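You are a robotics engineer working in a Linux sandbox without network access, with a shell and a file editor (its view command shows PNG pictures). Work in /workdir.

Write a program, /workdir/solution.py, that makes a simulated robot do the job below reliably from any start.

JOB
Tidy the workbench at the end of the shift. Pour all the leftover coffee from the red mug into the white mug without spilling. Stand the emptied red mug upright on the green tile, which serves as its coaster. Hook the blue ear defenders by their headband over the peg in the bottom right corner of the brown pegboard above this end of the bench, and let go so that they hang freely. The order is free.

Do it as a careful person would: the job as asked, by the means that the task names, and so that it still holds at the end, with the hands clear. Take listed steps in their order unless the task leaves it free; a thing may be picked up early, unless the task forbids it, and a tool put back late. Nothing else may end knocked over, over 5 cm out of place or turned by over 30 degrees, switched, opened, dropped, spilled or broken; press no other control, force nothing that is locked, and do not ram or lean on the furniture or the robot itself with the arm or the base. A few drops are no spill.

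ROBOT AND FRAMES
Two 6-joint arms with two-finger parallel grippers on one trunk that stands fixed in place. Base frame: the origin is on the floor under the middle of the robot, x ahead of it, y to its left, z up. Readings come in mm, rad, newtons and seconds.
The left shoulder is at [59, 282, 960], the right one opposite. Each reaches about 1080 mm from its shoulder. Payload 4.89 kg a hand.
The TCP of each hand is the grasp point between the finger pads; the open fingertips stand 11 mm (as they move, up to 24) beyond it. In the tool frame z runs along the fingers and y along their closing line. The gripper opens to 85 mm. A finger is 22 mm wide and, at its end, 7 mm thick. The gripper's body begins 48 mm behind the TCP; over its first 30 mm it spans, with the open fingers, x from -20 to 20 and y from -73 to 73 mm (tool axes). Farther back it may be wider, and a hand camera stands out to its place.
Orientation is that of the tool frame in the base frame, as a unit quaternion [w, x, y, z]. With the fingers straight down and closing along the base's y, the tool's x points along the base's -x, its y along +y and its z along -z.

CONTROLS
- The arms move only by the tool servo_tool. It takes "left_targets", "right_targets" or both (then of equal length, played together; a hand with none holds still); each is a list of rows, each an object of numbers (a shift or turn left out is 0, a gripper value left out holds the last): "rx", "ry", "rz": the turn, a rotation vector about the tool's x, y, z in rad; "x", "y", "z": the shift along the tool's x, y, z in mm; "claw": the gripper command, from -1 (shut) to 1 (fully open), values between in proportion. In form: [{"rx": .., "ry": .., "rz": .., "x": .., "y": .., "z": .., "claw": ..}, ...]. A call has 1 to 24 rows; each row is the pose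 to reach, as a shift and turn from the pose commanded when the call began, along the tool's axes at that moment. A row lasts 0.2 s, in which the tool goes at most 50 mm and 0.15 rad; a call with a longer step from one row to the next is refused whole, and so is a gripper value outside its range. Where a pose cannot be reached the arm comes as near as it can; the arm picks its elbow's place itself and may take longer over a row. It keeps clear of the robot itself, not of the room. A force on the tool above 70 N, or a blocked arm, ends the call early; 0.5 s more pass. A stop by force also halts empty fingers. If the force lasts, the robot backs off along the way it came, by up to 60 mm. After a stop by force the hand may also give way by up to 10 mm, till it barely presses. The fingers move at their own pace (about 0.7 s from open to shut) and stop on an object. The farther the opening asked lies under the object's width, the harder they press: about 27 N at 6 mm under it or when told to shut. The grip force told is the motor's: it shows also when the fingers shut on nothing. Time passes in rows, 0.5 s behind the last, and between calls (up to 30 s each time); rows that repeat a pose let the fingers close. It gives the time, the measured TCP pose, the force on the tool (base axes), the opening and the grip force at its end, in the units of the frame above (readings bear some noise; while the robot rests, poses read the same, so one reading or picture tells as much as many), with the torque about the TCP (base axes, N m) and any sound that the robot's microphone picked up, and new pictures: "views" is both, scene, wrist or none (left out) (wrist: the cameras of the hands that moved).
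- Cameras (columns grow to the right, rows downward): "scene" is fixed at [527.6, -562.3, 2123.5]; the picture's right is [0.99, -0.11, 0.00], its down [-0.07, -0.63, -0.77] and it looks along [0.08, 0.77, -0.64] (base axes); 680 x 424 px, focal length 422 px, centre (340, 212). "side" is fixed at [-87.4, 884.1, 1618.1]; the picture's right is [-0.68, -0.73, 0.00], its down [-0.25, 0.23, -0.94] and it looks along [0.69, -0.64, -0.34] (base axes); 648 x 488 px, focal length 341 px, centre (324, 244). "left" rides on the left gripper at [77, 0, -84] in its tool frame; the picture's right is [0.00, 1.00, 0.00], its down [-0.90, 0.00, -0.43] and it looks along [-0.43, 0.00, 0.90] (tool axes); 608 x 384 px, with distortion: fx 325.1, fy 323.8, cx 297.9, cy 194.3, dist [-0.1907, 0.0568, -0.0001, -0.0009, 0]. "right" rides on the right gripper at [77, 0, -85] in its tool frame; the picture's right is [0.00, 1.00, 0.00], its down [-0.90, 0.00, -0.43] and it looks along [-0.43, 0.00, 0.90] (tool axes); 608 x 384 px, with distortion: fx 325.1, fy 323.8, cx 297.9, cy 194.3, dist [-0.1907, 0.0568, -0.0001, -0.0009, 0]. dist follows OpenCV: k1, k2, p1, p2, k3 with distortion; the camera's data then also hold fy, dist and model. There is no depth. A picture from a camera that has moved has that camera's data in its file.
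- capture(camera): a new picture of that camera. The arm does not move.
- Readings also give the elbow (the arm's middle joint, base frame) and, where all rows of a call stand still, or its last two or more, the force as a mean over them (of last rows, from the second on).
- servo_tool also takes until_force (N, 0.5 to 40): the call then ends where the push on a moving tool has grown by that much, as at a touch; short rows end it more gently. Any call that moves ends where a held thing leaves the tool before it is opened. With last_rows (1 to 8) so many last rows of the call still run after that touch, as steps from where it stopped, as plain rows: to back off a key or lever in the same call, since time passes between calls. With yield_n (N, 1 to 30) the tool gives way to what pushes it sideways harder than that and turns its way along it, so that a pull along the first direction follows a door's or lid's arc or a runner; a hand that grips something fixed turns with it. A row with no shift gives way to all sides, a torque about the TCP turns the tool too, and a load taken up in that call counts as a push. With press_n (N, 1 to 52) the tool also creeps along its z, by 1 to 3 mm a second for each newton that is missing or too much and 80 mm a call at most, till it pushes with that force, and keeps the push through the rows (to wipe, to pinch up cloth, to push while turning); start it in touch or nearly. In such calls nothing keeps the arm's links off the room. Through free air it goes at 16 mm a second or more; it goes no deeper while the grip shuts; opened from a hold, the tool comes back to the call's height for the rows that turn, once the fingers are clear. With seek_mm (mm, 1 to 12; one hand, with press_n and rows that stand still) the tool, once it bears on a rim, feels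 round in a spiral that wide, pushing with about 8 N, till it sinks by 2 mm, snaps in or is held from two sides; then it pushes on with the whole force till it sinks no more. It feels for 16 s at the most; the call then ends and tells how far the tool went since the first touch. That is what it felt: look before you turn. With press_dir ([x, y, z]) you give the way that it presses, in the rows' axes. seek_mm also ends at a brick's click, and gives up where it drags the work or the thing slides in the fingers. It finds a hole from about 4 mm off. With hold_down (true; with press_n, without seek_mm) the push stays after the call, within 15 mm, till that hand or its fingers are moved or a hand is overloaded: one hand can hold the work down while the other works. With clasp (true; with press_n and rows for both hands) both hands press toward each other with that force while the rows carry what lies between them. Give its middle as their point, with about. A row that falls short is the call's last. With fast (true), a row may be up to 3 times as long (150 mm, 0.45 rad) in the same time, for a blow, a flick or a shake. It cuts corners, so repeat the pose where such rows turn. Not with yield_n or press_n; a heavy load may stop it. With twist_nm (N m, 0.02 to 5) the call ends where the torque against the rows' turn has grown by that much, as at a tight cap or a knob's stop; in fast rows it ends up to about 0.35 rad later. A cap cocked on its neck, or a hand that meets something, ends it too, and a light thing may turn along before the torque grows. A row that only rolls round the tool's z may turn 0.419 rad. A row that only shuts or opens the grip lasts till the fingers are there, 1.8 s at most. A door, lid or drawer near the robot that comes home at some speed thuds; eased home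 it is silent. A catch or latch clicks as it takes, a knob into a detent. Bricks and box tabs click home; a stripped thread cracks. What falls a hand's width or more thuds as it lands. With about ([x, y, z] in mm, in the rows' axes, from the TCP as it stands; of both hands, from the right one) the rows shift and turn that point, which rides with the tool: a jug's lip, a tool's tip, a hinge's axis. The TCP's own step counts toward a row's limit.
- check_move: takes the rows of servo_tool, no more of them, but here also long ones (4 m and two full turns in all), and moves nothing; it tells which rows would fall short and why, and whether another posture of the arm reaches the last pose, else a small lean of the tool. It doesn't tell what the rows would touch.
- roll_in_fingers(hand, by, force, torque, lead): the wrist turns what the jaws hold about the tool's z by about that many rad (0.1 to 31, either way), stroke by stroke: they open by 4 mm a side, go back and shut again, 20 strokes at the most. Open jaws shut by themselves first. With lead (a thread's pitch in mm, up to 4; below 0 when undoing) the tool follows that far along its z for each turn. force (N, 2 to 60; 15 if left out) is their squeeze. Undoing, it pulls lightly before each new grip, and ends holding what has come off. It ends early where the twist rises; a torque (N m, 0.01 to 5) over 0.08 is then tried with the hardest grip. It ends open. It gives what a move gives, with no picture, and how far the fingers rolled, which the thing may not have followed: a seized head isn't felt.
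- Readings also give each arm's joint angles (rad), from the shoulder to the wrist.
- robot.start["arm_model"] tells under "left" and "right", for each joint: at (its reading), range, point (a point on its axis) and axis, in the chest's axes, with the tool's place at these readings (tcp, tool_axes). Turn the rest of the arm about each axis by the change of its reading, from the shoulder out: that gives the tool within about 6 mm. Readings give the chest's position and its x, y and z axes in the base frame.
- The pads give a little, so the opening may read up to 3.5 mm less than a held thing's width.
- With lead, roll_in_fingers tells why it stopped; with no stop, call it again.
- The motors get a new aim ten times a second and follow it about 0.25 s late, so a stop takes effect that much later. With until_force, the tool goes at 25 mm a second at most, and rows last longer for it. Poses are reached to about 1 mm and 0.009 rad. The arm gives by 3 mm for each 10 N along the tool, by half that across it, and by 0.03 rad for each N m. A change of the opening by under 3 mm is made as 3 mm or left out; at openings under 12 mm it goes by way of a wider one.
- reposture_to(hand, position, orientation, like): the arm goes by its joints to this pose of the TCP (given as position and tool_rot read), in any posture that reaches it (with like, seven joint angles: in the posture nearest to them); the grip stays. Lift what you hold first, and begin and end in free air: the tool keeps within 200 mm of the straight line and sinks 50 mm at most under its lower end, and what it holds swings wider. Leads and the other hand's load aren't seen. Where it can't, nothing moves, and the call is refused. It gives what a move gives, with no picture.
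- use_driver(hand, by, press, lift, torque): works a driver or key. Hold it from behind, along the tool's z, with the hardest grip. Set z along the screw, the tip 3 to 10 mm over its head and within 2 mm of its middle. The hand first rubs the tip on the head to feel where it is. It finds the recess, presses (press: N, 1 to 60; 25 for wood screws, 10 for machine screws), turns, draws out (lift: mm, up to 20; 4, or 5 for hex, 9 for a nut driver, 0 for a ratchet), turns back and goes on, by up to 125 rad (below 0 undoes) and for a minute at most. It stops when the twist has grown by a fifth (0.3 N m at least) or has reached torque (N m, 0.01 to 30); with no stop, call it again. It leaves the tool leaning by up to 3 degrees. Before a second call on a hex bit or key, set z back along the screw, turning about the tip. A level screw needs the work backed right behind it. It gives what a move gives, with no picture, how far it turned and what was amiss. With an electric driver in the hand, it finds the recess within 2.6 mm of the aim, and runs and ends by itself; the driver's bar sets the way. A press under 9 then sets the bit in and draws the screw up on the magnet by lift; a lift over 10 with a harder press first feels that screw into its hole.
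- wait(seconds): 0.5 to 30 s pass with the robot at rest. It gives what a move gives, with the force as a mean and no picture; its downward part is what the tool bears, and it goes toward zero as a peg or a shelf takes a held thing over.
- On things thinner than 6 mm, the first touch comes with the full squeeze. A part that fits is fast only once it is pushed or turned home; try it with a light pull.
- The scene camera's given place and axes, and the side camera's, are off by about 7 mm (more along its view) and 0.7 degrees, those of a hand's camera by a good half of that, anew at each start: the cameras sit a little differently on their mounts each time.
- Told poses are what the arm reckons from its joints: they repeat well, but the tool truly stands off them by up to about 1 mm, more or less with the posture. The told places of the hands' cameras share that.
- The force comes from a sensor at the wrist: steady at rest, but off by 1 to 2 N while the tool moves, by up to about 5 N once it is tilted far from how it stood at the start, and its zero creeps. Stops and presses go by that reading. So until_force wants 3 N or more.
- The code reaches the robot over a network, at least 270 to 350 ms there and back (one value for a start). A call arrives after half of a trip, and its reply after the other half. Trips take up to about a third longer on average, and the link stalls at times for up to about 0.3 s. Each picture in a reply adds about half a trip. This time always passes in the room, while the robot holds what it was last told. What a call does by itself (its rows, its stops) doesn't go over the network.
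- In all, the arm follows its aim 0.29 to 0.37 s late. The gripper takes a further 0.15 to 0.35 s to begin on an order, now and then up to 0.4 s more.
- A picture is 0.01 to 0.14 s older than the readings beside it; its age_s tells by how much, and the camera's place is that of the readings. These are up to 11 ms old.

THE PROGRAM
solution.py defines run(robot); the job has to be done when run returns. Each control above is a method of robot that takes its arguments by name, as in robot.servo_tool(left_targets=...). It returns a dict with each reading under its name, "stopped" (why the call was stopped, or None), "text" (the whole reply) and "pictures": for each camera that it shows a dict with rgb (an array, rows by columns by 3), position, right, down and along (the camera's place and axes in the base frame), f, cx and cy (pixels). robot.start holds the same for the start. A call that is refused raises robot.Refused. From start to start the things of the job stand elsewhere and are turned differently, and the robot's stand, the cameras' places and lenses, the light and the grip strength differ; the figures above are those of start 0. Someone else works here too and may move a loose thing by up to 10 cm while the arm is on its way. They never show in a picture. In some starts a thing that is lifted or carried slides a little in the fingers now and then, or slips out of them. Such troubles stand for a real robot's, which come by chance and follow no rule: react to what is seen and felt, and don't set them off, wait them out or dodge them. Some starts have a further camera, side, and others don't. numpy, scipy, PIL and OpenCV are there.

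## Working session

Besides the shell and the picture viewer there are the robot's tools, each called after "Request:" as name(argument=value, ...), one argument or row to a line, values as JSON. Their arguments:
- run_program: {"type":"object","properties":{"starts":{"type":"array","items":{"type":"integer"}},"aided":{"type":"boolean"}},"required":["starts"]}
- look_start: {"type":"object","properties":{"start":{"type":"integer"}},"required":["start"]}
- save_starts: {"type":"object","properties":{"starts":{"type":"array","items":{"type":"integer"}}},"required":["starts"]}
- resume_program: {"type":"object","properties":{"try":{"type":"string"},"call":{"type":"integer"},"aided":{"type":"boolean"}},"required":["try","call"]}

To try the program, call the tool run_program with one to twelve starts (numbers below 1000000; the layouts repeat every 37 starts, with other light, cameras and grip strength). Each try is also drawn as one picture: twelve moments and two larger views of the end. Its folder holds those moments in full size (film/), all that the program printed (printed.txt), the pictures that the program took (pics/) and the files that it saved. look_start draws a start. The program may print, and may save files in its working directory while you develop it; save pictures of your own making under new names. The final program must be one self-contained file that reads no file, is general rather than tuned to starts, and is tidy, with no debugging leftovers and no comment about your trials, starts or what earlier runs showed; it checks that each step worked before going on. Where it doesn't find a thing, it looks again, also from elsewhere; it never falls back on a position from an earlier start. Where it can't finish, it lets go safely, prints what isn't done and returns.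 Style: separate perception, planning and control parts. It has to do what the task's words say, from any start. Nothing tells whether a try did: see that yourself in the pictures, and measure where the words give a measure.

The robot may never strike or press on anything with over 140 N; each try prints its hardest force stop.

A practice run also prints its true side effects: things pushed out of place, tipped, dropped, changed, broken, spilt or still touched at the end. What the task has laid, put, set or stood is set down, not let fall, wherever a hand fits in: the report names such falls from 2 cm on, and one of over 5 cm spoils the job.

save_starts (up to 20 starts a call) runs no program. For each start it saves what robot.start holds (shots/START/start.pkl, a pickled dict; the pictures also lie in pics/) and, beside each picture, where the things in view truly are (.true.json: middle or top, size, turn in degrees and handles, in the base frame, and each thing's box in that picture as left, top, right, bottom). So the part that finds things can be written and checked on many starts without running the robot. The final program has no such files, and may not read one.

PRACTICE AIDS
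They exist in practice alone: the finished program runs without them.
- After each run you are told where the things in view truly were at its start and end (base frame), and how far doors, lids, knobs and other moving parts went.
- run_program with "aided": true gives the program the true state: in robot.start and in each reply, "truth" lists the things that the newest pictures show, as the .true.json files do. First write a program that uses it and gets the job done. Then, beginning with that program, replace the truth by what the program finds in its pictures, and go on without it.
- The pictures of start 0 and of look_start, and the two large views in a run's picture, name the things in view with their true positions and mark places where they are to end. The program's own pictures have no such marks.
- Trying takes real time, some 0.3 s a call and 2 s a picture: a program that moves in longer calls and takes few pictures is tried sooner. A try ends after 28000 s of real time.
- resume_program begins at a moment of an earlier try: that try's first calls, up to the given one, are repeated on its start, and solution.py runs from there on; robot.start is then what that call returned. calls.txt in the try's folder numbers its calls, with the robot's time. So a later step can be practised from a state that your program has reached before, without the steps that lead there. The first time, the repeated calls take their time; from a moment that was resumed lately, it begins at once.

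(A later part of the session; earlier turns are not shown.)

```bash
cd /workdir/dev/parts; cat 3_plan.py
```

```text
# ======================================================================================
# Planning
# ======================================================================================

MARGIN = 15.0           # kept from the furniture
LIFT = 118.0            # takes a thing over all else on the bench
CUP_OPENING = 61.0      # leaves room for one finger between the cups
OPENINGS = {RED: FULL_OPENING, DEFENDERS: CUP_OPENING}
PEEK_TILT = 25.0        # of the held mug, when the camera looks past it
POUR_FROM, LEVEL, POUR_TO = 50.0, 90.0, 102.0
PLAIN, FLIPPED = 1, -1  # the wrist's postures: the first suits work from above, the second from the side

# Poses of the tool that belong together, the way to the first, and what was chosen for them.
Plan = namedtuple("Plan", "route poses choice")


class Arm:
    """Closed-form kinematics of one arm, with the elbow up and the wrist in one of its postures."""

    UPPER, FORE, WRIST_OFFSET, WRIST_LINK, HAND = 425.0, 392.0, 134.0, 100.0, 242.0

    def __init__(self, side, start):
        model = start["arm_model"][side]
        self.sign = 1.0 if side == "left" else -1.0
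        self.base = np.add(start["chest position"], model["point"][0])
        self.limits = np.delete(model["range"], 2, axis=0).T
        self.posture = PLAIN

    def body(self, tool):
        """Balls that cover the arm and its open hand at this tool pose."""
        arm = self.links(self.solve(tool[None])[0])[1][0]
        return np.vstack([arm, placed_balls(tool, hand_balls(FULL_OPENING))])

    def threshold(self):
        """Joint angles next to where the wrist passes into its other posture, and the tool's pose there."""
        joints = np.array([0, 0, 1.5, 0.3, 0.4 * self.posture, 0])
        return joints, self.links(joints[None])[0][0]

    def _plane(self, swing):
        """The direction in which the arm reaches, and the one across it toward the trunk."""
        ahead = outward(np.degrees(swing))
        return ahead, self.sign * np.cross(ahead, Z)

    def links(self, joints):
        """Tool poses, and balls that cover the arm, from the shoulder to the wrist."""
        ahead, across = self._plane(-self.sign * joints[:, 0])

        def leaning(angle):
            return np.sin(angle)[:, None] * ahead + np.cos(angle)[:, None] * Z

        wrist_angle = joints[:, 1] + joints[:, 2] - joints[:, 3]
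        link = leaning(wrist_angle + np.pi / 2)
        pointing = np.cos(joints[:, 4:5]) * across - np.sin(joints[:, 4:5]) * leaning(wrist_angle)
        upper = self.UPPER * leaning(joints[:, 1])
        fore = self.FORE * leaning(joints[:, 1] + joints[:, 2])
        elbow = self.base + upper
        knuckle = elbow + fore + self.WRIST_OFFSET * across
        wrist = knuckle + self.WRIST_LINK * link
        tools = frame(-link, pointing, wrist + self.HAND * pointing)
        tools = tools @ spin(-self.sign * joints[:, 5:6] * Z)
        parts = [(self.base + 138 * across + share * upper, 66) for share in (0, 0.25, 0.5, 0.75, 1)]
        parts += [(elbow + share * fore, 52) for share in np.linspace(0, 1, 7)]
        parts += [(knuckle - 65 * across, 50), (knuckle - 15 * link, 55), (knuckle + 45 * link, 48),
                  (wrist - 15 * pointing, 55), (wrist + 55 * pointing, 46)]
        return tools, np.stack([balls(radius, centres) for centres, radius in parts], 1)

    def solve(self, tools):
        """Joint angles for tool poses, and how far (rad) they keep from limits and singular postures."""
        pointing = tools[:, :3, 2]
        wrist = spot(tools) - self.HAND * pointing - self.base
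        radius = norm(wrist[:, :2], axis=1)
        sidestep = np.arcsin(np.minimum(self.WRIST_OFFSET / radius, 1))
        swing = np.radians(heading(wrist)) + self.sign * sidestep
        ahead, across = self._plane(swing)
        bend = self.posture * np.arccos(np.clip(dot(across, pointing), -1, 1))
        wrist_angle = np.arctan2(-self.posture * dot(pointing, ahead), -self.posture * pointing[:, 2])
        link = np.cos(wrist_angle)[:, None] * ahead - np.sin(wrist_angle)[:, None] * Z
        knuckle = wrist - self.WRIST_LINK * link
        reach, height = dot(knuckle, ahead), knuckle[:, 2]
        cosine = (reach ** 2 + height ** 2 - self.UPPER ** 2 - self.FORE ** 2) / (2 * self.UPPER * self.FORE)
        elbow = np.arccos(np.clip(cosine, -1, 1))
        shoulder = np.arctan2(reach, height) - np.arctan2(
            self.FORE * np.sin(elbow), self.UPPER + self.FORE * np.cos(elbow))
        nod = (shoulder + elbow - wrist_angle + 1.3) % (2 * np.pi) - 1.3
        roll = np.arctan2(dot(tools[:, :3, 0], np.cross(link, pointing)), -dot(tools[:, :3, 0], link))
        joints = np.stack([-self.sign * swing, shoulder, elbow, nod, bend, -self.sign * roll], 1)
        slack = np.min([(joints - self.limits[0]).min(1) - 0.01, (self.limits[1] - joints).min(1) - 0.01,
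                        abs(np.sin(bend)) - 0.28, elbow - 0.2, 0.95 - sidestep], axis=0)
        return joints, slack


def box_gap(spheres, boxes):
    """Least distance from each set of balls to the boxes."""
    centres = spheres[:, :, None, :3]
    excess = np.maximum(boxes[:, 0] - centres, centres - boxes[:, 1])
    distance = norm(np.maximum(excess, 0), axis=-1) + np.minimum(excess.max(-1), 0)
    return (distance - spheres[:, :, 3:]).min((1, 2))


def ball_gap(spheres, others):
    """Least distance from each set of balls to other balls."""
    a, b = spheres[..., :3], others[..., :3]
    square = dot(a, a)[..., None] + dot(b, b)[..., None, :] - 2 * a @ b.swapaxes(-1, -2)
    return (np.sqrt(np.maximum(square, 0)) - spheres[..., 3:] - others[..., None, :, 3]).min((1, 2))


def travel(joints, others):
    """A measure of the effort to go between postures."""
    steps = abs(joints - others) * [2, 2, 1.5, 1, 1, 0.7]
    return steps.max(-1) + 0.2 * steps.sum(-1)


def cheapest(costs, count):
    return [index for index in np.argsort(costs)[:count] if np.isfinite(costs[index])]


def pitched(pitch):
    """The tool pointing along x and down by this much, with its camera on top."""
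    return turn(Y, pitch) @ frame(Z, X)


def aimed(eyes, target, picture_down, above=6.0):
    """Tool poses whose camera sees the target from these places, so far above the picture's middle."""
    along = target - np.asarray(eyes, float)
    return frame(np.cross(picture_down, along), along, eyes) @ turn(X, -above) @ inv(CAMERA_MOUNT)


def side_grasps():
    """Grasps round the mug's middle, from the side away from its handle, each with a penalty."""
    for pitch, height, short, penalty in ((20, 48, 4, 0), (30, 58, 5, 5)):
        for off in (0, 18, -18, 35, -35, 50, -50):
            yield turn(Z, off) @ shift(height * Z) @ pitched(pitch) @ shift(-short * Z), penalty + 0.01 * abs(off)


def top_grasps():
    """Grasps of the mug from above, with the fingers on either side of the handle, each with a penalty."""
    for side, off in product((0, 180), (0, 30, -30)):
        yield turn(Z, side + off) @ shift((MUG_HEIGHT - 32) * Z) @ frame(X, -Z), 0.02 * abs(off)


def cup_grasps():
    """Grasps of one ear cup from above, with the camera away from the headband, each with a penalty."""
    for side, low, tilt, twist in product((-1, 1), (0, 12, 22), (20, 12, 28), (0, 4, -4, 7, -7)):
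        grasp = shift([side * CUP_MIDDLE, -low, 18]) @ turn(Z, twist) @ turn(X, tilt) @ frame(-Y, -Z)
        yield grasp, 0.09 * low + 0.05 * abs(tilt - 20) + 0.6 * abs(twist)


def mug_approach(mug, grasp):
    """Tool poses from above and behind a mug to the grasp."""
    tool = mug @ grasp
    back = unit(Z - 0.9 * tool[..., :3, 2])
    return np.stack([shift(distance * back) @ tool for distance in (105, 65, 30, 0)], -3)


def cup_approach(defenders, grasp):
    return defenders @ grasp @ shift(np.outer((95, 60, 30, 0), -Z))


def pouring(white, grasp, direction, lip, tilts):
    """Tool poses that tip the held mug toward a direction, its lip staying over the white mug.

    lip is the heading of the pouring lip in the held mug's frame. It stays high enough for the
    finger that lies under it.
    """
    height = np.interp(tilts, (0, 25, 45, 55, 68, 80, 95), (112, 104, 68, 57, 46, 38, 31))
    height += 0.4 * max(0, grasp[2, 3] - MUG_HEIGHT / 2)
    over = shift(np.outer(height + MUG_HEIGHT, Z) - 3 * X)
    tipped = turn(Y, tilts) @ shift([-MUG_RADIUS, 0, -MUG_HEIGHT]) @ turn(Z, -lip) @ grasp
    return shift(spot(white)) @ turn(Z, direction)[..., None, :, :] @ over @ tipped


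def turning(mug, grasp, angle):
    """Tool poses that turn the mug where it stands, barely lifted."""
    return shift(4 * Z) @ mug @ turn(Z, np.linspace(0, angle, 10)) @ grasp


def presenting(peg, lean, skew):
    """The ear defenders with their cups on the board and the headband, leaning in, over the peg."""
    cups = [-CUP_AXES[1] - 0.42 * abs(skew), 0, PRONG_TIP + 26 - BAND_APEX]
    return peg @ shift(cups) @ turn(Z, skew) @ turn(Y, lean) @ frame(-Y, -X)


class Planner:
    """Chooses reachable poses and ways for one arm that keep clear of everything known."""

    BULGES = np.array(list(product((0, -80, -170, -280, 90), (0, 100, -100, 220, -220), (0, 50, 120, 220))))

    def __init__(self, arm, things, can_follow):
        self.arm = arm
        self.things = things
        self.can_follow = can_follow    # the robot's own word on a list of poses
        self.room = None
        self.other_arm = np.zeros((0, 4))

    def in_posture(self, posture):
        """The same planner for the arm with its wrist in this posture."""
        planner = copy(self)
        planner.arm = copy(self.arm)
        planner.arm.posture = posture
        return planner

    # ---- what is free

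    def check(self, tools, load=None, opening=FULL_OPENING, touch=(), extra=()):
        """Joint angles, their slack and the clearance, for tool poses.

        touch names what may be touched: things, or the load to let it meet the furniture.
        extra lists more boxes to keep out of.
        """
        joints, slack = self.arm.solve(tools)
        gap = np.full(len(tools), -np.inf)
        reached = slack > -0.1
        if not reached.any():
            return joints, slack, gap
        arm = self.arm.links(joints[reached])[1]
        hand = placed_balls(tools[reached], hand_balls(opening))
        laden = hand
        if load:
            carried = placed_balls(tools[reached] @ inv(load.grasp), SOLIDS[load.name])
            laden = np.concatenate([hand, carried], 1)
        moving = np.concatenate([arm[:, 5:], laden], 1)
        gaps = [ball_gap(laden, arm[:, :12]), ball_gap(arm[:, 14:], arm[:, :5]) - 12,
                box_gap(moving, TRUNK) - MARGIN]
        if len(self.other_arm):
            gaps.append(ball_gap(moving, self.other_arm) - 2 * MARGIN)
        solids = [placed_balls(pose, SOLIDS[name]) for name, pose in self.things.items()
                  if name in SOLIDS and name not in touch and not (load and name == load.name)]
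        if solids:
            gaps.append(2 * ball_gap(moving, np.vstack(solids)) - 6)
        if self.room is not None:
            body = np.concatenate([arm, hand if load and load.name in touch else laden], 1)
            body[..., :3] = placed(inv(self.room), body[..., :3])
            gaps.append(box_gap(body, np.concatenate([FURNITURE, *extra])) - MARGIN)
        gap[reached] = np.min(gaps, axis=0)
        return joints, slack, gap

    def rate(self, sequences, **conditions):
        """The cost of each sequence of poses (infinite if it can't be run), and its joint angles."""
        count, length = sequences.shape[:2]
        joints, slack, gap = self.check(sequences.reshape(-1, 4, 4), **conditions)
        joints = joints.reshape(count, length, 6)
        slack, gap = slack.reshape(count, length).min(1), gap.reshape(count, length).min(1)
        jump = abs(np.diff(joints, axis=1, prepend=joints[:, :1])).max((1, 2))
        cost = np.clip(20 - gap, 0, 20) / 8 + np.clip(0.15 - slack, 0, 1) * 12
        return np.where((slack > 0) & (gap > 0) & (jump < 1.2), cost, np.inf), joints

    def route(self, start, goal, load=None, opening=FULL_OPENING):
        """Tool poses from start to goal, over all that is on the bench; a held mug stays level."""
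        shares = np.linspace(0, 1, 97)
        ends = self.arm.solve(np.stack([start, goal]))[0]
        if load and load.name == RED:
            swing = wrapped(heading(goal[:3, 1]) - heading(start[:3, 1]))
            ways = []
            for angle, span in product((swing, swing - np.copysign(360, swing)),
                                       ((0, 1), (0.25, 0.75), (0, 0.55), (0.45, 1))):
                way = turn(Z, np.interp(shares, span, (0, angle))) @ between(start, turn(Z, -angle) @ goal, shares)
                way[:, :3, 3] = spot(between(start, goal, shares))
                ways.append(way)
        else:
            ways = [self.arm.links(np.linspace(*ends, len(shares)))[0], between(start, goal, shares)]
        conditions = dict(load=load, opening=opening, extra=(BENCH_CLUTTER, PEG_SPACE))
        bulges = shift(self.BULGES[:, None] * np.sin(np.pi * shares)[:, None])
        for way in ways:
            costs = self.rate(bulges[:, 8:-8:4] @ way[8:-8:4], **conditions)[0] + norm(self.BULGES, axis=1) / 90
            for index in cheapest(costs, 4):
                path = bulges[index] @ way
                joints, slack, gap = self.check(path, **conditions)
                if (slack.min() > min(0, slack[0]) - 0.005 and gap.min() > min(0, gap[0], gap[-1]) - 1
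                        and abs(np.diff(joints, axis=0)).max() < 0.3):
                    return path
        return None

    def _best(self, what, start, sequences, costs, choices, **conditions):
        """The cheapest sequence to whose first pose there is a route."""
        costs = costs + travel(self.arm.solve(sequences[:, 0])[0], self.arm.solve(start[None])[0])
        for index in cheapest(costs, 10):
            route = self.route(start, sequences[index, 0], **conditions)
            if route is not None and self.can_follow(np.vstack([route[6::6], sequences[index, 1:]])):
                return Plan(route, sequences[index], choices[index])
        raise NoWay(f"there is no clear way to {what}")

    # ---- looking

    def reach(self, start, tools, penalties=0.0, **conditions):
        """A plan to the handiest of these poses."""
        costs = self.rate(tools[:, None], extra=(BENCH_CLUTTER, PEG_SPACE), **conditions)[0] + penalties
        return self._best("a viewpoint", start, tools[:, None], costs, tools, **conditions)

    def look_ahead(self, start, pan, height):
        """A plan to look level from in front of the arm's shoulder."""
        eyes = np.array([[ahead, self.arm.sign * aside, height] for ahead, aside in product((360, 400), (320, 370))])
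        return self.reach(start, aimed(eyes, eyes + outward(pan), Z, 0), 0.5 * np.arange(len(eyes)))

    def look_at_board(self, start, target, aside):
        """A plan to see a place on the pegboard from so far to its left."""
        offsets = np.array(list(product((-370, -420), (aside, 0.6 * aside), (0, -70, -140))))
        eyes = target + offsets @ self.room[:3, :3].T
        penalties = 0.02 * norm(offsets - offsets[0], axis=1)
        return self.reach(start, np.vstack([aimed(eyes, target, up, 0) for up in (Z, -Z)]), np.tile(penalties, 2))

    def park(self, start):
        """A plan to a place near the trunk, out of the other arm's way."""
        places = [[ahead, self.arm.sign * aside, 1330] for ahead, aside in product((330, 380), (400, 460, 340))]
        return self.reach(start, shift(places) @ frame(-X, -Z), 0.5 * np.arange(len(places)))

    def approach_flip(self, start):
        return self.reach(start, self.arm.threshold()[1][None])

    def look_down(self, start, target, distance, **conditions):
        """A plan to see a place on the bench from as nearly overhead as is handy."""
        roll, lean = np.array(list(product(range(0, 360, 20), (0, 12, -12, 24, -24, 36, -36)))).T
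        slant = turn(Z, roll) @ turn(Y, lean)
        tools = aimed(target + distance * slant[:, :3, 2], target, slant[:, :3, 0])
        return self.reach(start, tools, 0.15 * abs(lean), **conditions)

    def peek(self, start, target, load, onward):
        """A plan to see a place on the bench beside the held mug, on the way to a further pose."""
        direction, side, height = np.array(list(product(range(0, 360, 10), (1, -1), (265, 300)))).T
        level = turn(Z, -90 - heading(load.grasp[:3, 1])) @ load.grasp
        cameras = turn(Z, direction) @ turn(X, side * PEEK_TILT) @ level @ CAMERA_MOUNT
        rays = cameras[:, :3, 2] + 0.76 * side[:, None] * cameras[:, :3, 0]
        cameras[:, :3, 3] = target + rays * ((BENCH_TOP + height - target[2]) / rays[:, 2])[:, None]
        tools = cameras @ inv(CAMERA_MOUNT)
        detour = 3 * travel(self.arm.solve(tools)[0], self.arm.solve(onward[None])[0])
        return self.reach(start, tools, 0.01 * height + detour, load=load, opening=2 * MUG_RADIUS)

    def put_back(self, start, load):
        """A plan to a place over a free pose of rest, its choice, at or near where the load was taken."""
        offsets = lattice(80, 40)
        rests = shift(offsets) @ self.things[load.name]
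        astray = ~on_bench(spot(inv(self.room) @ rests), 90) & offsets.any(1)
        down = shift(np.outer((LIFT, 60, 0), Z)) @ (rests @ load.grasp)[:, None]
        conditions = dict(load=load, opening=OPENINGS[load.name])
        costs = self.rate(down, touch=[load.name], **conditions)[0] + np.where(astray, np.inf, norm(offsets, axis=1))
        return self._best(f"put the {load.name} back", start, down, costs, rests, **conditions)

    # ---- the ear defenders

    def _hangs(self, peg, grasp):
        choices = list(product((17, 12, 22, 8), (0, 6, -6, 12, -12)))
        out = -peg[:3, 0]
        steps = shift([100 * out, 40 * out, -4 * out, 6 * out - 60 * Z, 90 * out - 45 * Z])
        sequences = np.stack([steps @ presenting(peg, *choice) @ grasp for choice in choices])
        costs = self.rate(sequences, load=Load(DEFENDERS, grasp), opening=CUP_OPENING, touch=[DEFENDERS])[0]
        return sequences, costs + [0.15 * abs(lean - 17) + 0.2 * abs(skew) for lean, skew in choices], choices

    def hang(self, start, peg, load):
        """A plan to a place in front of the peg; the choice is the lean and skew to present at."""
        return self._best("the peg", start, *self._hangs(peg, load.grasp), load=load, opening=CUP_OPENING)

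    def pick_defenders(self, start, peg):
        """A plan to a grasp, its choice, with which they can be hung."""
        grasps, penalties = zip(*cup_grasps())
        sequences = np.stack([cup_approach(self.things[DEFENDERS], grasp) for grasp in grasps])
        lifted = np.concatenate([sequences, shift(LIFT * Z) @ sequences[:, -1:]], 1)
        costs = self.rate(lifted, opening=CUP_OPENING, touch=[DEFENDERS])[0] + penalties
        for index in np.flatnonzero(np.isfinite(costs)):
            costs[index] += self._hangs(peg, grasps[index])[1].min()
        return self._best("the ear defenders", start, sequences, costs, grasps, opening=CUP_OPENING)

    # ---- the mug

    def _pours(self, grasp):
        """The mug is tipped sideways, so that its weight comes to lie on the lower finger."""
        offsets, directions = np.array([90, -90, 70, -70]), np.arange(0, 360, 8)
        lips = wrapped(heading(grasp[:3, 2]) + offsets)
        tilts = np.array([PEEK_TILT, 35, 47, 60, 72, 84, 95, POUR_TO + 4])
        sequences = np.concatenate([pouring(self.things[WHITE], grasp, directions, lip, tilts) for lip in lips])
        costs = self.rate(sequences, load=Load(RED, grasp), opening=2 * MUG_RADIUS)[0]
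        penalties = 0.15 * (90 - abs(offsets)) + np.interp(abs(lips), (30, 40, 90), (30, 1.5, 0))
        choices = [(direction, lip) for lip, direction in product(lips, directions)]
        return sequences, costs + np.repeat(penalties, len(directions)), choices

    def _stands(self, foot, grasp):
        yaws = np.arange(0, 360, 4) - heading(grasp[:3, 1])
        mugs = shift(foot) @ turn(Z, yaws)
        down = shift(np.outer((LIFT, 60, 0), Z)) @ (mugs @ grasp)[:, None]
        costs = self.rate(down, load=Load(RED, grasp), touch=[RED])[0]
        return down, np.maximum(costs, self.rate(mug_approach(mugs, grasp), touch=[RED])[0]), yaws

    def pour(self, start, load):
        """A plan to a place over the white mug; the choice is the direction and lip to pour with."""
        return self._best("pour", start, *self._pours(load.grasp), load=load, opening=2 * MUG_RADIUS)

    def stand(self, start, foot, load):
        """A plan to a place over the point where the held mug is to stand."""
        return self._best("stand the mug", start, *self._stands(foot, load.grasp),
                          load=load, opening=2 * MUG_RADIUS)

    def _side_picks(self, mugs):
        """For each pose of the red mug and each side grasp: the approach, and the cost of all that follows.

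        A grasp that doesn't reach the tile is dear but will do, as the mug can be taken anew.
        """
        grasps, penalties = zip(*side_grasps())
        sequences = mug_approach(mugs[:, None], np.stack(grasps))
        lifted = np.concatenate([sequences, shift(LIFT * Z) @ sequences[:, :, -1:]], 2)
        costs, joints = self.rate(lifted.reshape(-1, 5, 4, 4), touch=[RED])
        costs, joints = costs.reshape(len(mugs), -1) + penalties, joints[:, -1].reshape(len(mugs), -1, 6)
        for index in np.flatnonzero(np.isfinite(costs).any(0)):
            pours, pour_costs, _ = self._pours(grasps[index])
            ways = travel(joints[:, index, None], self.arm.solve(pours[:, 0])[0])
            stand_cost = self._stands(coaster(self.things[TILE]), grasps[index])[1].min()
            costs[:, index] += (ways + pour_costs).min(1) + min(stand_cost, 8)
        return sequences, costs, grasps

    def _top_picks(self, cost_to_follow):
        grasps, penalties = zip(*top_grasps())
        sequences = mug_approach(self.things[RED], np.stack(grasps))
        costs = self.rate(sequences, touch=[RED])[0] + penalties
        return sequences, costs + [cost_to_follow(grasp) for grasp in grasps], grasps

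    def _turn_picks(self, angle):
        return self._top_picks(lambda grasp: self.rate(
            turning(self.things[RED], grasp, angle)[None], load=Load(RED, grasp), touch=[RED])[0][0])

    def mug_turn(self):
        """The angle by which the red mug has to be turned before it can be taken from the side."""
        angles = np.arange(-220, 221, 5)
        costs = self.in_posture(FLIPPED)._side_picks(self.things[RED] @ turn(Z, angles))[1].min(1)
        costs = np.max([costs, np.roll(costs, 1), np.roll(costs, -1)], axis=0).clip(max=costs + 4)
        costs += 2 * (angles != 0) + 0.006 * abs(angles)
        for angle in angles[cheapest(costs, 30)]:
            if angle == 0 or np.isfinite(self._turn_picks(angle)[1]).any():
                return angle
        raise NoWay("there is no clear way to take the red mug")

    def pick_to_turn(self, start, angle):
        """A plan to a grasp from above, its choice, with which the red mug can be turned by this angle."""
        return self._best("the red mug", start, *self._turn_picks(angle))

    def pick_to_pour(self, start):
        """A plan to a grasp from the side, its choice, with which the red mug can be poured."""
        sequences, costs, grasps = self._side_picks(self.things[RED][None])
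        return self._best("the red mug", start, sequences[0], costs[0], grasps)

    def pick_to_stand(self, start):
        """A plan to a grasp from above, its choice, with which the red mug can be stood on the tile."""
        foot = coaster(self.things[TILE])
        return self._best("the red mug", start, *self._top_picks(lambda grasp: self._stands(foot, grasp)[1].min()))
```

```bash
cd /workdir/dev; cat parts/4_control.py debug.py sol.py show.py raw.py; ls ../runs/035_start42; head -120 ../runs/035_start42/trace.txt | cut -c1-220
```

```text
# ======================================================================================
# Control
# ======================================================================================

# The longest step and turn in one row of 0.2 s.
Pace = namedtuple("Pace", "shift turn")
BRISK, STEADY, SLOW, POURING = Pace(38, 7), Pace(18, 3.2), Pace(9, 2), Pace(12, 2.1)
MAX_ROWS, RAMP_ROWS = 24, 4


def timed(path, pace, ramp):
    """Poses along a path, one for each row, split into calls that each start and end softly."""
    distances, angles = apart(path[:-1], path[1:])
    clock = np.r_[0, np.cumsum(np.maximum(distances / pace.shift, angles / pace.turn) + 1e-6)]
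    calls = int(np.ceil(clock[-1] / (MAX_ROWS - ramp)))
    for count in range(1, MAX_ROWS + 1):
        rows = np.arange(1, count + 1)
        speeds = np.minimum(np.minimum(rows, rows[::-1]) / (ramp + 1), 1)
        if speeds.sum() >= clock[-1] / calls:
            break
    times = (np.arange(calls)[:, None] + np.cumsum(speeds) / speeds.sum()) / calls * clock[-1]
    times = np.minimum(times.ravel(), clock[-1])
    poses = shift(np.stack([np.interp(times, clock, values) for values in spot(path).T], 1))
    poses[:, :3, :3] = Slerp(clock, Rotation.from_matrix(path[:, :3, :3]))(times).as_matrix()
    return poses.reshape(calls, count, 4, 4)


class Hand:
    """One arm with its gripper and camera."""

    def __init__(self, robot, side):
        self.robot, self.side = robot, side
        self.reading = robot.start
        self.mount = inv(self.pose) @ camera_pose(robot.start["pictures"][side])
        self.album = []         # pictures taken past the open, empty fingers
        self.correction, self.gains = np.eye(4), None

    @property
    def pose(self):
        pose = shift(self.reading[f"{self.side}_position"])
        pose[:3, :3] = Rotation.from_quat(np.roll(self.reading[f"{self.side}_tool_rot"], -1)).as_matrix()
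        return pose

    @property
    def opening(self):
        return self.reading[f"{self.side}_gripper_width"]

    @property
    def posture(self):
        return PLAIN if self.reading[f"{self.side}_joint angles"][5] > 0 else FLIPPED

    def _order(self, control, **arguments):
        try:
            self.reading = control(**arguments)
        except self.robot.Refused as refusal:
            raise Setback(f"a move was refused: {refusal}") from refusal
        return self.reading["stopped"]

    def _rows(self, poses):
        steps = inv(self.pose) @ poses
        return [dict(zip(("x", "y", "z", "rx", "ry", "rz"), values))
                for values in np.c_[spot(steps), unwound(steps)].tolist()]

    def _servo(self, rows, **guard):
        return self._order(self.robot.servo_tool, **{f"{self.side}_targets": rows}, **guard)

    def _follow(self, path, pace, ramp, **guard):
        """Gives the reason if the arm was stopped on the way."""
        for poses in timed(np.vstack([self.pose[None], np.reshape(path, (-1, 4, 4))]), pace, ramp):
            stopped = self._servo(self._rows(poses), **guard)
            if stopped:
                return stopped
            distance, angle = apart(self.pose, poses[-1])
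            if distance > 25 or angle > 8:
                raise Setback(f"the {self.side} arm fell short of its aim")
        return None

    def can_follow(self, poses):
        """Whether the robot finds all these poses in reach, one after the other."""
        try:
            return "fall short" not in self.robot.check_move(**{f"{self.side}_targets": self._rows(poses)})["text"]
        except self.robot.Refused:
            return False

    def move(self, path, pace=BRISK):
        """Follow a path through free air."""
        stopped = self._follow(path, pace, RAMP_ROWS)
        if stopped:
            raise Setback(f"the {self.side} arm was {stopped}")

    def feel(self, path, step, force):
        """Follow a path in short steps till the hand meets this force; tells whether it did."""
        return bool(self._follow(path, Pace(step, 2), 0, until_force=force))

    def reposture(self, joints, pose):
        """Go by the joints to a pose, in the posture nearest to these angles."""
        quaternion = np.roll(Rotation.from_matrix(pose[:3, :3]).as_quat(), 1)
        self._order(self.robot.reposture_to, hand=self.side, position=spot(pose).tolist(),
                    orientation=quaternion.tolist(), like=np.insert(joints, 2, 0).tolist())

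    def grip(self, opening):
        self._servo([{"claw": 2 * opening / FULL_OPENING - 1}])

    def pause(self, seconds):
        self.reading = self.robot.wait(seconds=seconds)

    def picture(self):
        return self.robot.capture(camera=self.side)["pictures"][self.side]

    def calibrate(self):
        """Add a picture to the album. Two or more tell how the camera sits, and its colour cast."""
        self.album.append(self.picture())
        correction = camera_correction(self.album, self.mount) if len(self.album) > 1 else None
        if correction is not None:
            self.correction, self.gains = correction, grey_balance(self.album[1])

    @property
    def calibrated(self):
        return self.gains is not None

    def view(self):
        """What the camera sees now, and the tool's pose at that moment."""
        picture = self.picture()
        return View(picture, self.correction, self.gains), camera_pose(picture) @ inv(self.mount)




# ---------------------------------------------------------------- development logging
import pickle, time, traceback
np.set_printoptions(precision=1, suppress=True, linewidth=200)
_TRACE = open("trace.txt", "w")
_print = print


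def print(*a, **k):
    _print(*a, **k)
    if "file" not in k:
        _say("PRINT", *a)


_LOG, _STATE = [], {"truth": None, "t": 0, "n": 0}


def _say(*a):
    print(f"[{_STATE['t']:.0f}s #{_STATE['n']}]", *a, file=_TRACE, flush=True)


def _p(T):
    return "None" if T is None else f"{spot(T)} yaw {heading(T[:3, 0]):.0f}"


def _true(name):
    th = _STATE["truth"] or []
    key = {RED: "mug", WHITE: "mug", TILE: "subway tile", DEFENDERS: "ear defenders"}.get(name)
    return [t for t in th if t["name"] == key]


def _err(name, T):
    if T is None or not _true(name):
        return ""
    c = placed(T, {RED: [18.5, 0, 47.5], WHITE: [18.5, 0, 47.5], TILE: [0, 0, 4], DEFENDERS: [0, 46.6, 7.7]}[name])[0]
    t = min(_true(name), key=lambda t: norm(t["centre"] - c))
    o = f"ERR {c - t['centre']} yaw {wrapped((heading(T[:3, 0]) - t['yaw']) * (1 + (name == TILE))) / (1 + (name == TILE)):.0f} tilt {t['tilt']}"
    if name == DEFENDERS:
        o += f" handle@{placed(inv(T), t['handles'][0])[0]}"
    return o


def _pack(v):
    if isinstance(v, View):
        return dict(view=True, picture=v.picture, pose=v.pose, gains=v.gains, hidden=np.packbits(np.isnan(v.maps["white"])))
    if isinstance(v, Load):
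        return ("load", v.name, v.grasp)
    if isinstance(v, list):
        return [_pack(x) for x in v]
    return v


def _wrap(name, show):
    f = globals()[name]

    def g(*a):
        t = time.process_time(); r = f(*a)
        _LOG.append(dict(f=name, args=[_pack(x) for x in a], result=r, truth=_STATE["truth"], n=_STATE["n"]))
        _say(name, show(r, *a), f"{time.process_time() - t:.1f}s")
        return r
    globals()[name] = g


_wrap("find", lambda r, v, n, *a: f"{n} {_p(r)} " + ("" if r is None else f"{match(v, EDGES[n], r):.2f} ") + _err(n, r))
_wrap("find_held", lambda r, v, tool, l: "None" if r is None else f"{l.name} {match(v, EDGES[l.name], r):.2f} d {spot(inv(tool) @ r) - spot(inv(l.grasp))} rot {np.degrees(rotvec(inv(tool) @ r @ l.grasp))} " + _err(l.name, r))
_wrap("find_hanging", lambda r, v, peg: "None" if r is None else f"{match(v, EDGES[DEFENDERS], r):.2f} apex {placed(inv(peg) @ r, BAND_APEX * Y)[0]} cups {spot(inv(peg) @ r)} " + _err(DEFENDERS, r))
_wrap("find_board", lambda r, v: _p(r))
_wrap("fit_board", lambda r, v, b: _p(r)) if 0 else None
_wrap("find_peg", lambda r, v, b: _p(r) + " board " + _p(b))
_wrap("camera_correction", lambda r, *a: "None" if r is None else f"{spot(r)} {np.degrees(rotvec(r))}")
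_wrap("has_gone", lambda r, v, n, T: f"{r} {match(v, EDGES[n], fit([v], EDGES[n], T, [SLIDE_X, SLIDE_Y]), 0.1):.2f} seen {np.isfinite(contrasts_along(v, EDGES[n], T)).mean():.2f}")
_wrap("coffee_shows", lambda r, *a: r)


class _Robot:
    def __init__(self, robot):
        self._r, self.start, self.Refused = robot, robot.start, robot.Refused

    def __getattr__(self, name):
        def call(**k):
            r = getattr(self._r, name)(**k)
            _STATE["n"] += 1
            if name == "check_move":
                if "fall short" in r["text"]:
                    _say("   VETO", r["text"][:200])
                return r
            _STATE["t"] = r.get("time_s", _STATE["t"])
            if name == "capture":
                _STATE["truth"] = r.get("truth")
            side = "left" if "left_targets" in k else "right"
            if name == "reposture_to":
                _say("   reposture", k, r[k["hand"] + "_position"], r[k["hand"] + "_joint angles"], r["stopped"])
            if name == "servo_tool" and (r["stopped"] or "out of reach" in r["text"] or "until_force" in k or "claw" in k[side + "_targets"][0]):
                _say("  ", {x: y for x, y in k.items() if "targets" not in x}, r[side + "_position"], "F", r[side + "_contact_force"], "w", r[side + "_gripper_width"], str(r["stopped"])[:110], [x for x in r["text"].split("\n") if "out of reach" in x])
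            return r
        return call


_go = Job.go


def _go2(self, choose, *a):
    t = time.process_time()

    def c(*b):
        plan = choose(*b)
        ch = plan.choice
        if isinstance(ch, np.ndarray):
            ch = f"at {spot(ch)} z {ch[:3, 2].round(2).tolist()}"
        _say("go", self.hand.side, choose.__name__, spot(plan.poses[0]), ch, f"plan {time.process_time() - t:.1f}s")
        return plan
    return _go(self, c, *a)


Job.go = _go2
_run = run


def run(robot):
    try:
        _run(_Robot(robot))
    except Exception:
        print(traceback.format_exc())
    _say("end")
    pickle.dump(_LOG, open("log.pkl", "wb"))
import sys,json,pickle,time,glob,os
PARTS=sorted(glob.glob('/workdir/dev/parts/[0-9]_*.py'))
for f in PARTS: exec(compile(open(f).read(),f,'exec'))
from mont import mont
np.set_printoptions(precision=1,suppress=True,linewidth=200)
def load(path):
    p=json.load(open(path+'.json'));p={k:(np.array(v) if isinstance(v,list) else v) for k,v in p.items()}
    p['rgb']=cv2.imread(path+'.png')[:,:,::-1].copy();return p
def truth(things):
    o={};mugs=[t for t in things if t['name']=='mug'];peg=room=None
    for n,m in zip((RED,WHITE),mugs):
        c=np.array(m['centre'])-18.5*outward(m['yaw']);o[n]=resting(n,[c[0],c[1],m['foot_top_z'][0]],m['yaw'])
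    for t in things:
        if t['name']=='subway tile':o[TILE]=resting(TILE,[*t['centre'][:2],860],t['yaw'])
        if t['name']=='ear defenders':
            c=np.array(t['centre'])-46*outward(t['yaw']+90);o[DEFENDERS]=resting(DEFENDERS,[c[0],c[1],860],t['yaw'])
        if 'hook' in t['name']:
            peg=shift(t['top'])@turn(Z,t['yaw']+90)@shift([32,0,0]);room=peg@shift([0,-80,-1602])
    return o,peg,room
def start_truth(i): return truth(json.load(open(f'/workdir/shots/{i%37}/pics/000_scene.true.json'))['things'])
def tool_of(p): return frame(p['right'],p['along'],p['position'])@inv(CAMERA_MOUNT)
def mkview(p,fix=np.eye(4),opening=85,hide=True):
    v=View(p,fix,np.ones(3))
    if hide:v.hide(tool_of(p),finger_solids(opening))
    return v
def draw(view,items,s=1,colour=None):
    im=view.picture['rgb'][:,:,::-1].copy()
    if colour: im=cv2.cvtColor((np.nan_to_num(view.maps[colour],nan=.5)*255).astype(np.uint8),cv2.COLOR_GRAY2BGR)
    else: im[np.isnan(view.maps['white'])]//=2;im[np.isnan(view.maps['white']),0]+=60
    im=cv2.resize(im,None,fx=s,fy=s,interpolation=cv2.INTER_CUBIC)
    for looks,pose in [(e,pose) for E,pose in items for e in E]:
        if pose is None:continue
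        P,N=view.outline(looks,pose);a=view.project(P);b=view.project(P+2*N)
        for u,v in zip(a,b):
            cv2.line(im,tuple(((u+.5)*s).astype(int)),tuple(((v+.5)*s).astype(int)),(0,255,255),1);cv2.circle(im,tuple(((u+.5)*s).astype(int)),1,(0,255,0),-1)
    return im
def err(a,b,mod=360):
    if a is None:return 'none'
    d=spot(a)-spot(b);y=(heading(a[:3,0])-heading(b[:3,0])+mod/2)%mod-mod/2
    return f'({d[0]:.1f},{d[1]:.1f},{y:.1f})'

_f=np.load('/workdir/dev/fix0.npy');FIX0=shift(_f[:3])@spin(_f[3:])
def unpack(x):
    if isinstance(x,dict) and x.get('view'):
        v=View(x['picture'],inv(camera_pose(x['picture']))@x['pose'],x.get('gains',GAINS[0]));h=np.unpackbits(x['hidden']).reshape(x['picture']['rgb'].shape[:2])>0
        for m in v.maps.values():m[h]=np.nan
        return v
    if isinstance(x,tuple) and x and isinstance(x[0],str) and x[0]=='load':return Load(x[1],x[2])
    if isinstance(x,list):return [unpack(y) for y in x]
    return x
def log(run,f=None):
    d=glob.glob(f'/workdir/runs/{run:03d}_*')[0] if isinstance(run,int) else run
    L=pickle.load(open(d+'/log.pkl','rb'));P=[e for e in L if e['f']=='find_peg']
    g=grey_balance(P[-1]['args'][0][-1]['picture']) if P else np.ones(3)
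    for e in L:e['gains']=None if e['f'] in('find_board','find_peg') else g
    return [e for e in L if f is None or e['f']==f]
GAINS=[None]
def args(e):
    GAINS[0]=e['gains'];return [unpack(x) for x in e['args']]
def terr(name,T,th):
    key={RED:"mug",WHITE:"mug",TILE:"subway tile",DEFENDERS:"ear defenders"}.get(name);tt=[t for t in th or [] if t['name']==key]
    if T is None or not tt:return ''
    c=placed(T,{RED:[18.5,0,47.5],WHITE:[18.5,0,47.5],TILE:[0,0,4],DEFENDERS:[0,46.6,7.7]}[name])[0];t=min(tt,key=lambda t:norm(t['centre']-c))
    o=f"ERR {c-t['centre']} yaw {wrapped((heading(T[:3,0])-t['yaw'])*(1+(name==TILE)))/(1+(name==TILE)):.0f} dtilt {np.degrees(np.arccos(min(1,T[2,2])))-t['tilt']:.0f}"
    if name==DEFENDERS:o+=f" h@{placed(inv(T),t['handles'][0])[0]}"
    return o
from sol import *
# show.py run_dir n,n,n [colour]
d='/workdir/runs/'+sys.argv[1];ns=[int(x) for x in sys.argv[2].split(',')];colour=sys.argv[3] if len(sys.argv)>3 else None
ims=[];lab=[]
for n in ns:
    items=[];v=None
    for e in log(d):
        if e['n']!=n or e['f'] not in('find','find_held','find_hanging','coffee_shows'):continue
        a=args(e);v=a[0]
        if e['f']=='coffee_shows':continue
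        name=a[1] if e['f']=='find' else a[2].name if e['f']=='find_held' else DEFENDERS
        items.append((EDGES[name],e['result']))
    if v is not None: ims.append(draw(v,items,1,colour));lab.append(str(n))
mont(ims,'/tmp/m.png',2 if len(ims)<5 else 3,labels=lab)
from sol import *
d='/workdir/runs/'+sys.argv[1];ns=[int(x) for x in sys.argv[2].split(',')]
ims=[];lab=[]
for n in ns:
    for e in log(d):
        if e['n']==n and isinstance(e['args'][0],dict):
            im=e['args'][0]['picture']['rgb'][:,:,::-1].astype(np.float32)
            ims.append(np.clip(im*float(sys.argv[3] if len(sys.argv)>3 else 1.4),0,255).astype(np.uint8));lab.append(str(n));break
mont(ims,'/tmp/m.png',2 if len(ims)<5 else 3,labels=lab)
calls.txt
film
film.png
log.pkl
pics
printed.txt
solution.py
trace.txt
[0s #3] go left look_ahead [ 469.5  320.  1552.8] at [ 469.5  320.  1552.8] z [0.9, 0.0, -0.43] plan 0.1s
[5s #5] camera_correction [ 1.1  1.5 -1.2] [-0.  -0.   0.1] 0.1s
[5s #6] go right look_ahead [ 469.5 -320.  1552.8] at [ 469.5 -320.  1552.8] z [0.9, 0.0, -0.43] plan 0.0s
[10s #8] camera_correction [ 1.   2.3 -2.3] [-0.   0.  -0.2] 0.1s
[10s #8] find_board None 0.1s
[10s #9] go left look_ahead [ 449.7  257.2 1512.8] at [ 449.7  257.2 1512.8] z [0.74, -0.52, -0.43] plan 0.0s
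[14s #11] camera_correction [ 1.1  1.5 -1.2] [-0.  -0.   0.1] 0.1s
[14s #12] go right look_ahead [ 449.7 -382.8 1512.8] at [ 449.7 -382.8 1512.8] z [0.74, -0.52, -0.43] plan 0.0s
[18s #14] camera_correction [ 1.   2.3 -2.3] [ 0.   0.  -0.2] 0.1s
[18s #14] find_board [ 902.  -548.4 1296.4] yaw -45 0.5s
[18s #15] go left park [ 330.  400. 1330.] at [ 330.  400. 1330.] z [0.0, 0.0, -1.0] plan 0.1s
[24s #17] go right look_at_board [ 717.2 -355.9 1549.2] at [ 717.2 -355.9 1549.2] z [0.82, -0.39, -0.43] plan 0.1s
[29s #19] camera_correction [ 1.   2.3 -2.2] [-0.   0.  -0.1] 0.1s
[29s #20] go right look_at_board [ 782.  -288.1 1499. ] at [ 782.  -288.1 1499. ] z [0.69, -0.68, -0.25] plan 0.1s
[32s #22] camera_correction [ 1.   2.3 -2.2] [ 0.  -0.  -0.1] 0.1s
[32s #22] find_peg [ 962.8 -490.3 1602. ] yaw -45 board [ 905.4 -549.8 1297.2] yaw -45 0.2s
[32s #23] go right look_down [ 781.9 -164.2 1254.6] at [ 781.9 -164.2 1254.6] z [0.17, 0.29, -0.94] plan 0.1s
[40s #25] find ear defenders [539.8 -83.9 901. ] yaw -7 0.87  0.5s
[40s #25] find green tile None  0.5s
[40s #25] find red mug None  0.3s
[40s #25] find tape roll [ 703.5 -425.5  860. ] yaw 0 0.96  0.2s
[40s #25] find white mug [ 553.2 -342.1  860. ] yaw -48 0.97  0.4s
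[40s #26] go right look_down [ 600.7 -382.8 1254.6] at [ 600.7 -382.8 1254.6] z [-0.06, 0.33, -0.94] plan 0.2s
[46s #28] find green tile [ 480.9 -439.2  860. ] yaw 135 0.99  0.6s
[46s #28] find red mug [ 369.7 -200.7  860. ] yaw 0 0.91  0.3s
[46s #29] go right look_down [ 561.8 -122.1 1114.6] at [ 561.8 -122.1 1114.6] z [-0.17, 0.29, -0.94] plan 0.3s
[52s #31] find ear defenders [538.5 -81.3 901. ] yaw -8 0.99  0.4s
[52s #31] find white mug [ 553.8 -340.6  860. ] yaw -48 0.68  0.1s
[54s #32]    {} [562.8, -122.8, 1114.0] F [-0.3, 0.2, -0.1] w 61.2 None []
[54s #33] go right pick_defenders [ 573.5  -87.4 1013.7] at [35.5  0.  18. ] z [0.0, 0.21, -0.98] plan 1.2s
[64s #36] find ear defenders [536.7 -81.9 901. ] yaw -7 0.96  0.5s
[68s #38] find ear defenders [537.3 -82.  901. ] yaw -7 0.96  0.5s
[72s #39]    {'until_force': 5} [572.5, -83.8, 919.0] F [-0.4, -0.5, 0.0] w 61.2 None []
[75s #40]    {} [572.2, -83.2, 919.3] F [-1.0, 0.6, 0.3] w 51.2 None []
[77s #42] find_held ear defenders 0.86 d [ 0.6  2.4 -2.6] rot [-0.2  3.2  0.2]  0.3s
[82s #44] find_held ear defenders 0.85 d [-0.5  0.2 -0.5] rot [-0.3 -1.2 -0.1]  0.3s
[82s #45] go right hang [ 825.5 -407.1 1516.1] (17, 0) plan 0.4s
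[99s #49] find_held ear defenders 0.86 d [ 6.8 -0.2  0.8] rot [ 0.3  0.3 -0.4]  0.3s
[103s #51] find_held ear defenders 0.85 d [ 0.4  0.  -0.1] rot [ 0.  -0.1 -0.1]  0.4s
[110s #53]    {'until_force': 6} [893.8, -473.0, 1523.9] F [-0.9, 1.9, -1.8] w 50.8 stopped in row 12 (right hand): the force on the tool changed by as much as was asked; the commanded pose now  []
[110s #54] find_held ear defenders 0.88 d [-1.3  0.   1.2] rot [ 0.  -2.5 -0.2]  0.3s
[117s #56]    {'until_force': 4} [887.1, -470.4, 1485.3] F [1.8, -0.6, 1.0] w 50.8 stopped in row 16 (right hand): the force on the tool changed by as much as was asked; the commanded pose now  []
[117s #57] find_held ear defenders 0.89 d [ 0.2 -0.1 -0. ] rot [ 0.1  0.3 -0. ]  0.3s
[119s #58]    {} [887.4, -470.2, 1485.1] F [0.3, -0.1, 0.2] w 61.2 None []
[123s #60] find_hanging 0.92 apex [-33.   -1.7   4.2] cups [ -47.7    2.5 -131.9]  0.0s
[125s #61]    {} [816.9, -400.0, 1488.6] F [0.3, -0.4, 0.4] w 85.2 None []
[125s #62] go right look_down [ 546.2 -297.2 1114.6] at [ 546.2 -297.2 1114.6] z [0.06, -0.33, -0.94] plan 0.2s
[134s #65] find white mug [ 550.8 -340.7  860. ] yaw -63 1.00  0.2s
[134s #66] go right look_down [ 391.7 -162.5 1114.6] at [ 391.7 -162.5 1114.6] z [-0.17, -0.29, -0.94] plan 0.2s
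[139s #68] find red mug [ 367.7 -198.9  860. ] yaw 120 1.00  0.2s
[145s #69]    {} [392.1, -162.9, 1114.4] F [-1.0, -0.3, 0.0] w 85.2 None []
[145s #70] go right pick_to_turn [ 367.7 -198.9 1028. ] at [ 0.  0. 63.] z [0.0, 0.0, -1.0] plan 0.2s
[150s #72] find red mug [ 367.8 -198.8  860. ] yaw 120 0.95  0.2s
[153s #74] find red mug None  0.2s
[156s #76] go right look_down [ 326.4 -183.7 1114.6] at [ 326.4 -183.7 1114.6] z [0.31, -0.11, -0.94] plan 0.3s
[160s #78] find red mug [ 367.8 -200.2  860. ] yaw 120 1.00  0.2s
[160s #79] go right pick_to_turn [ 367.8 -200.2 1028. ] at [ 0.  0. 63.] z [0.0, 0.0, -1.0] plan 0.2s
[165s #81] find red mug [ 367.9 -199.   860. ] yaw 120 0.96  0.2s
[168s #83] find red mug None  0.2s
[171s #85] go right look_down [ 326.4 -183.9 1114.6] at [ 326.4 -183.9 1114.6] z [0.31, -0.11, -0.94] plan 0.2s
[175s #87] find red mug [ 368.  -200.2  860. ] yaw 120 1.00  0.2s
[175s #88] go right pick_to_turn [ 368.  -200.2 1028. ] at [ 0.  0. 63.] z [0.0, 0.0, -1.0] plan 0.2s
[180s #90] find red mug [ 367.7 -199.   860. ] yaw 120 0.95  0.2s
[183s #92] find red mug None  0.2s
[186s #94] go right look_down [ 326.3 -183.9 1114.6] at [ 326.3 -183.9 1114.6] z [0.31, -0.11, -0.94] plan 0.3s
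[190s #96] find red mug [ 367.9 -200.1  860. ] yaw 120 1.00  0.2s
[190s #97] go right pick_to_turn [ 367.9 -200.1 1028. ] at [ 0.  0. 63.] z [0.0, 0.0, -1.0] plan 0.2s
[195s #99] find red mug [ 367.9 -199.   860. ] yaw 120 0.95  0.2s
[198s #101] find red mug None  0.2s
[201s #103] go right look_down [ 326.4 -183.9 1114.6] at [ 326.4 -183.9 1114.6] z [0.31, -0.11, -0.94] plan 0.2s
[205s #105] find red mug [ 367.9 -200.1  860. ] yaw 120 1.00  0.2s
[205s #105] PRINT Trying again: the red mug could not be lined up with.
[205s #106] go right look_down [ 528.7 -302.5 1114.6] at [ 528.7 -302.5 1114.6] z [0.17, -0.29, -0.94] plan 0.3s
[210s #108] find white mug [ 551.  -341.3  860. ] yaw -63 1.00  0.2s
[210s #109] go right look_down [ 326.4 -185.  1114.6] at [ 326.4 -185.  1114.6] z [0.31, -0.11, -0.94] plan 0.3s
[214s #111] find red mug [ 368.  -200.2  860. ] yaw 120 1.00  0.2s
[220s #112]    {} [325.7, -185.3, 1113.4] F [-0.2, -0.3, 0.4] w 85.2 None []
[220s #113] go right pick_to_turn [ 368.  -200.2 1028. ] at [ 0.  0. 63.] z [0.0, 0.0, -1.0] plan 0.3s
[224s #115] find red mug [ 368.  -198.8  860. ] yaw 120 0.95  0.2s
[228s #117] find red mug None  0.2s
[231s #119] go right look_down [ 326.5 -183.8 1114.6] at [ 326.5 -183.8 1114.6] z [0.31, -0.11, -0.94] plan 0.3s
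[235s #121] find red mug [ 368. -200.  860.] yaw 120 1.00  0.2s
[235s #122] go right pick_to_turn [ 368. -200. 1028.] at [ 0.  0. 63.] z [0.0, 0.0, -1.0] plan 0.2s
[239s #124] find red mug [ 367.7 -198.8  860. ] yaw 120 0.95  0.2s
[242s #126] find red mug None  0.2s
[246s #128] go right look_down [ 326.3 -183.8 1114.6] at [ 326.3 -183.8 1114.6] z [0.31, -0.11, -0.94] plan 0.3s
[250s #130] find red mug [ 367.9 -200.3  860. ] yaw 120 1.00  0.2s
[250s #131] go right pick_to_turn [ 367.9 -200.3 1028. ] at [ 0.  0. 63.] z [0.0, 0.0, -1.0] plan 0.3s
[254s #133] find red mug [ 367.9 -199.2  860. ] yaw 120 0.95  0.2s
[258s #135] find red mug None  0.2s
[261s #137] go right look_down [ 326.5 -184.1 1114.6] at [ 326.5 -184.1 1114.6] z [0.31, -0.11, -0.94] plan 0.3s
[265s #139] find red mug [ 368.1 -199.9  860. ] yaw 120 1.00  0.2s
[265s #140] go right pick_to_turn [ 368.1 -199.9 1028. ] at [ 0.  0. 63.] z [0.0, 0.0, -1.0] plan 0.3s
[269s #142] find red mug [ 367.8 -198.9  860. ] yaw 120 0.94  0.2s
[272s #144] find red mug None  0.2s
[276s #146] go right look_down [ 326.4 -183.8 1114.6] at [ 326.4 -183.8 1114.6] z [0.31, -0.11, -0.94] plan 0.3s
[280s #148] find red mug [ 367.9 -200.2  860. ] yaw 120 1.00  0.3s
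[280s #148] PRINT Trying again: the red mug could not be lined up with.
[280s #149] go right look_down [ 528.9 -303.1 1114.6] at [ 528.9 -303.1 1114.6] z [0.17, -0.29, -0.94] plan 0.2s
[284s #151] find white mug [ 550.7 -341.3  860. ] yaw -63 1.00  0.2s
[284s #152] go right look_down [ 326.5 -185.1 1114.6] at [ 326.5 -185.1 1114.6] z [0.31, -0.11, -0.94] plan 0.2s
[289s #154] find red mug [ 368.  -200.1  860. ] yaw 120 1.00  0.2s
[295s #155]    {} [326.6, -184.5, 1114.6] F [-0.2, -0.4, -0.1] w 85.2 None []
[295s #156] go right pick_to_turn [ 368.  -200.1 1028. ] at [ 0.  0. 63.] z [0.0, 0.0, -1.0] plan 0.3s
[299s #158] find red mug [ 367.6 -198.8  860. ] yaw 120 0.94  0.2s
[302s #160] find red mug None  0.2s
[306s #162] go right look_down [ 326.2 -183.7 1114.6] at [ 326.2 -183.7 1114.6] z [0.31, -0.11, -0.94] plan 0.2s
[309s #164] find red mug [ 367.8 -200.2  860. ] yaw 120 1.00  0.2s
[309s #165] go right pick_to_turn [ 367.8 -200.2 1028. ] at [ 0.  0. 63.] z [0.0, 0.0, -1.0] plan 0.3s
[314s #167] find red mug [ 367.9 -199.1  860. ] yaw 120 0.95  0.2s
[317s #169] find red mug None  0.2s
[321s #171] go right look_down [ 326.4 -184.  1114.6] at [ 326.4 -184.  1114.6] z [0.31, -0.11, -0.94] plan 0.3s
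[325s #173] find red mug [ 368.1 -200.   860. ] yaw 120 1.00  0.2s
[325s #174] go right pick_to_turn [ 368.1 -200.  1028. ] at [ 0.  0. 63.] z [0.0, 0.0, -1.0] plan 0.2s
[329s #176] find red mug [ 367.8 -198.8  860. ] yaw 120 0.95  0.2s
[332s #178] find red mug None  0.2s
[336s #180] go right look_down [ 326.4 -183.7 1114.6] at [ 326.4 -183.7 1114.6] z [0.31, -0.11, -0.94] plan 0.2s
[340s #182] find red mug [ 367.9 -200.4  860. ] yaw 120 1.00  0.2s
[340s #183] go right pick_to_turn [ 367.9 -200.4 1028. ] at [ 0.  0. 63.] z [0.0, 0.0, -1.0] plan 0.2s
[344s #185] find red mug [ 368.1 -199.   860. ] yaw 120 0.94  0.2s
```

```bash
cd /workdir/dev; export OMP_NUM_THREADS=1; python show.py 035_start42 68,72,74,83
```

```text
(no output)
```

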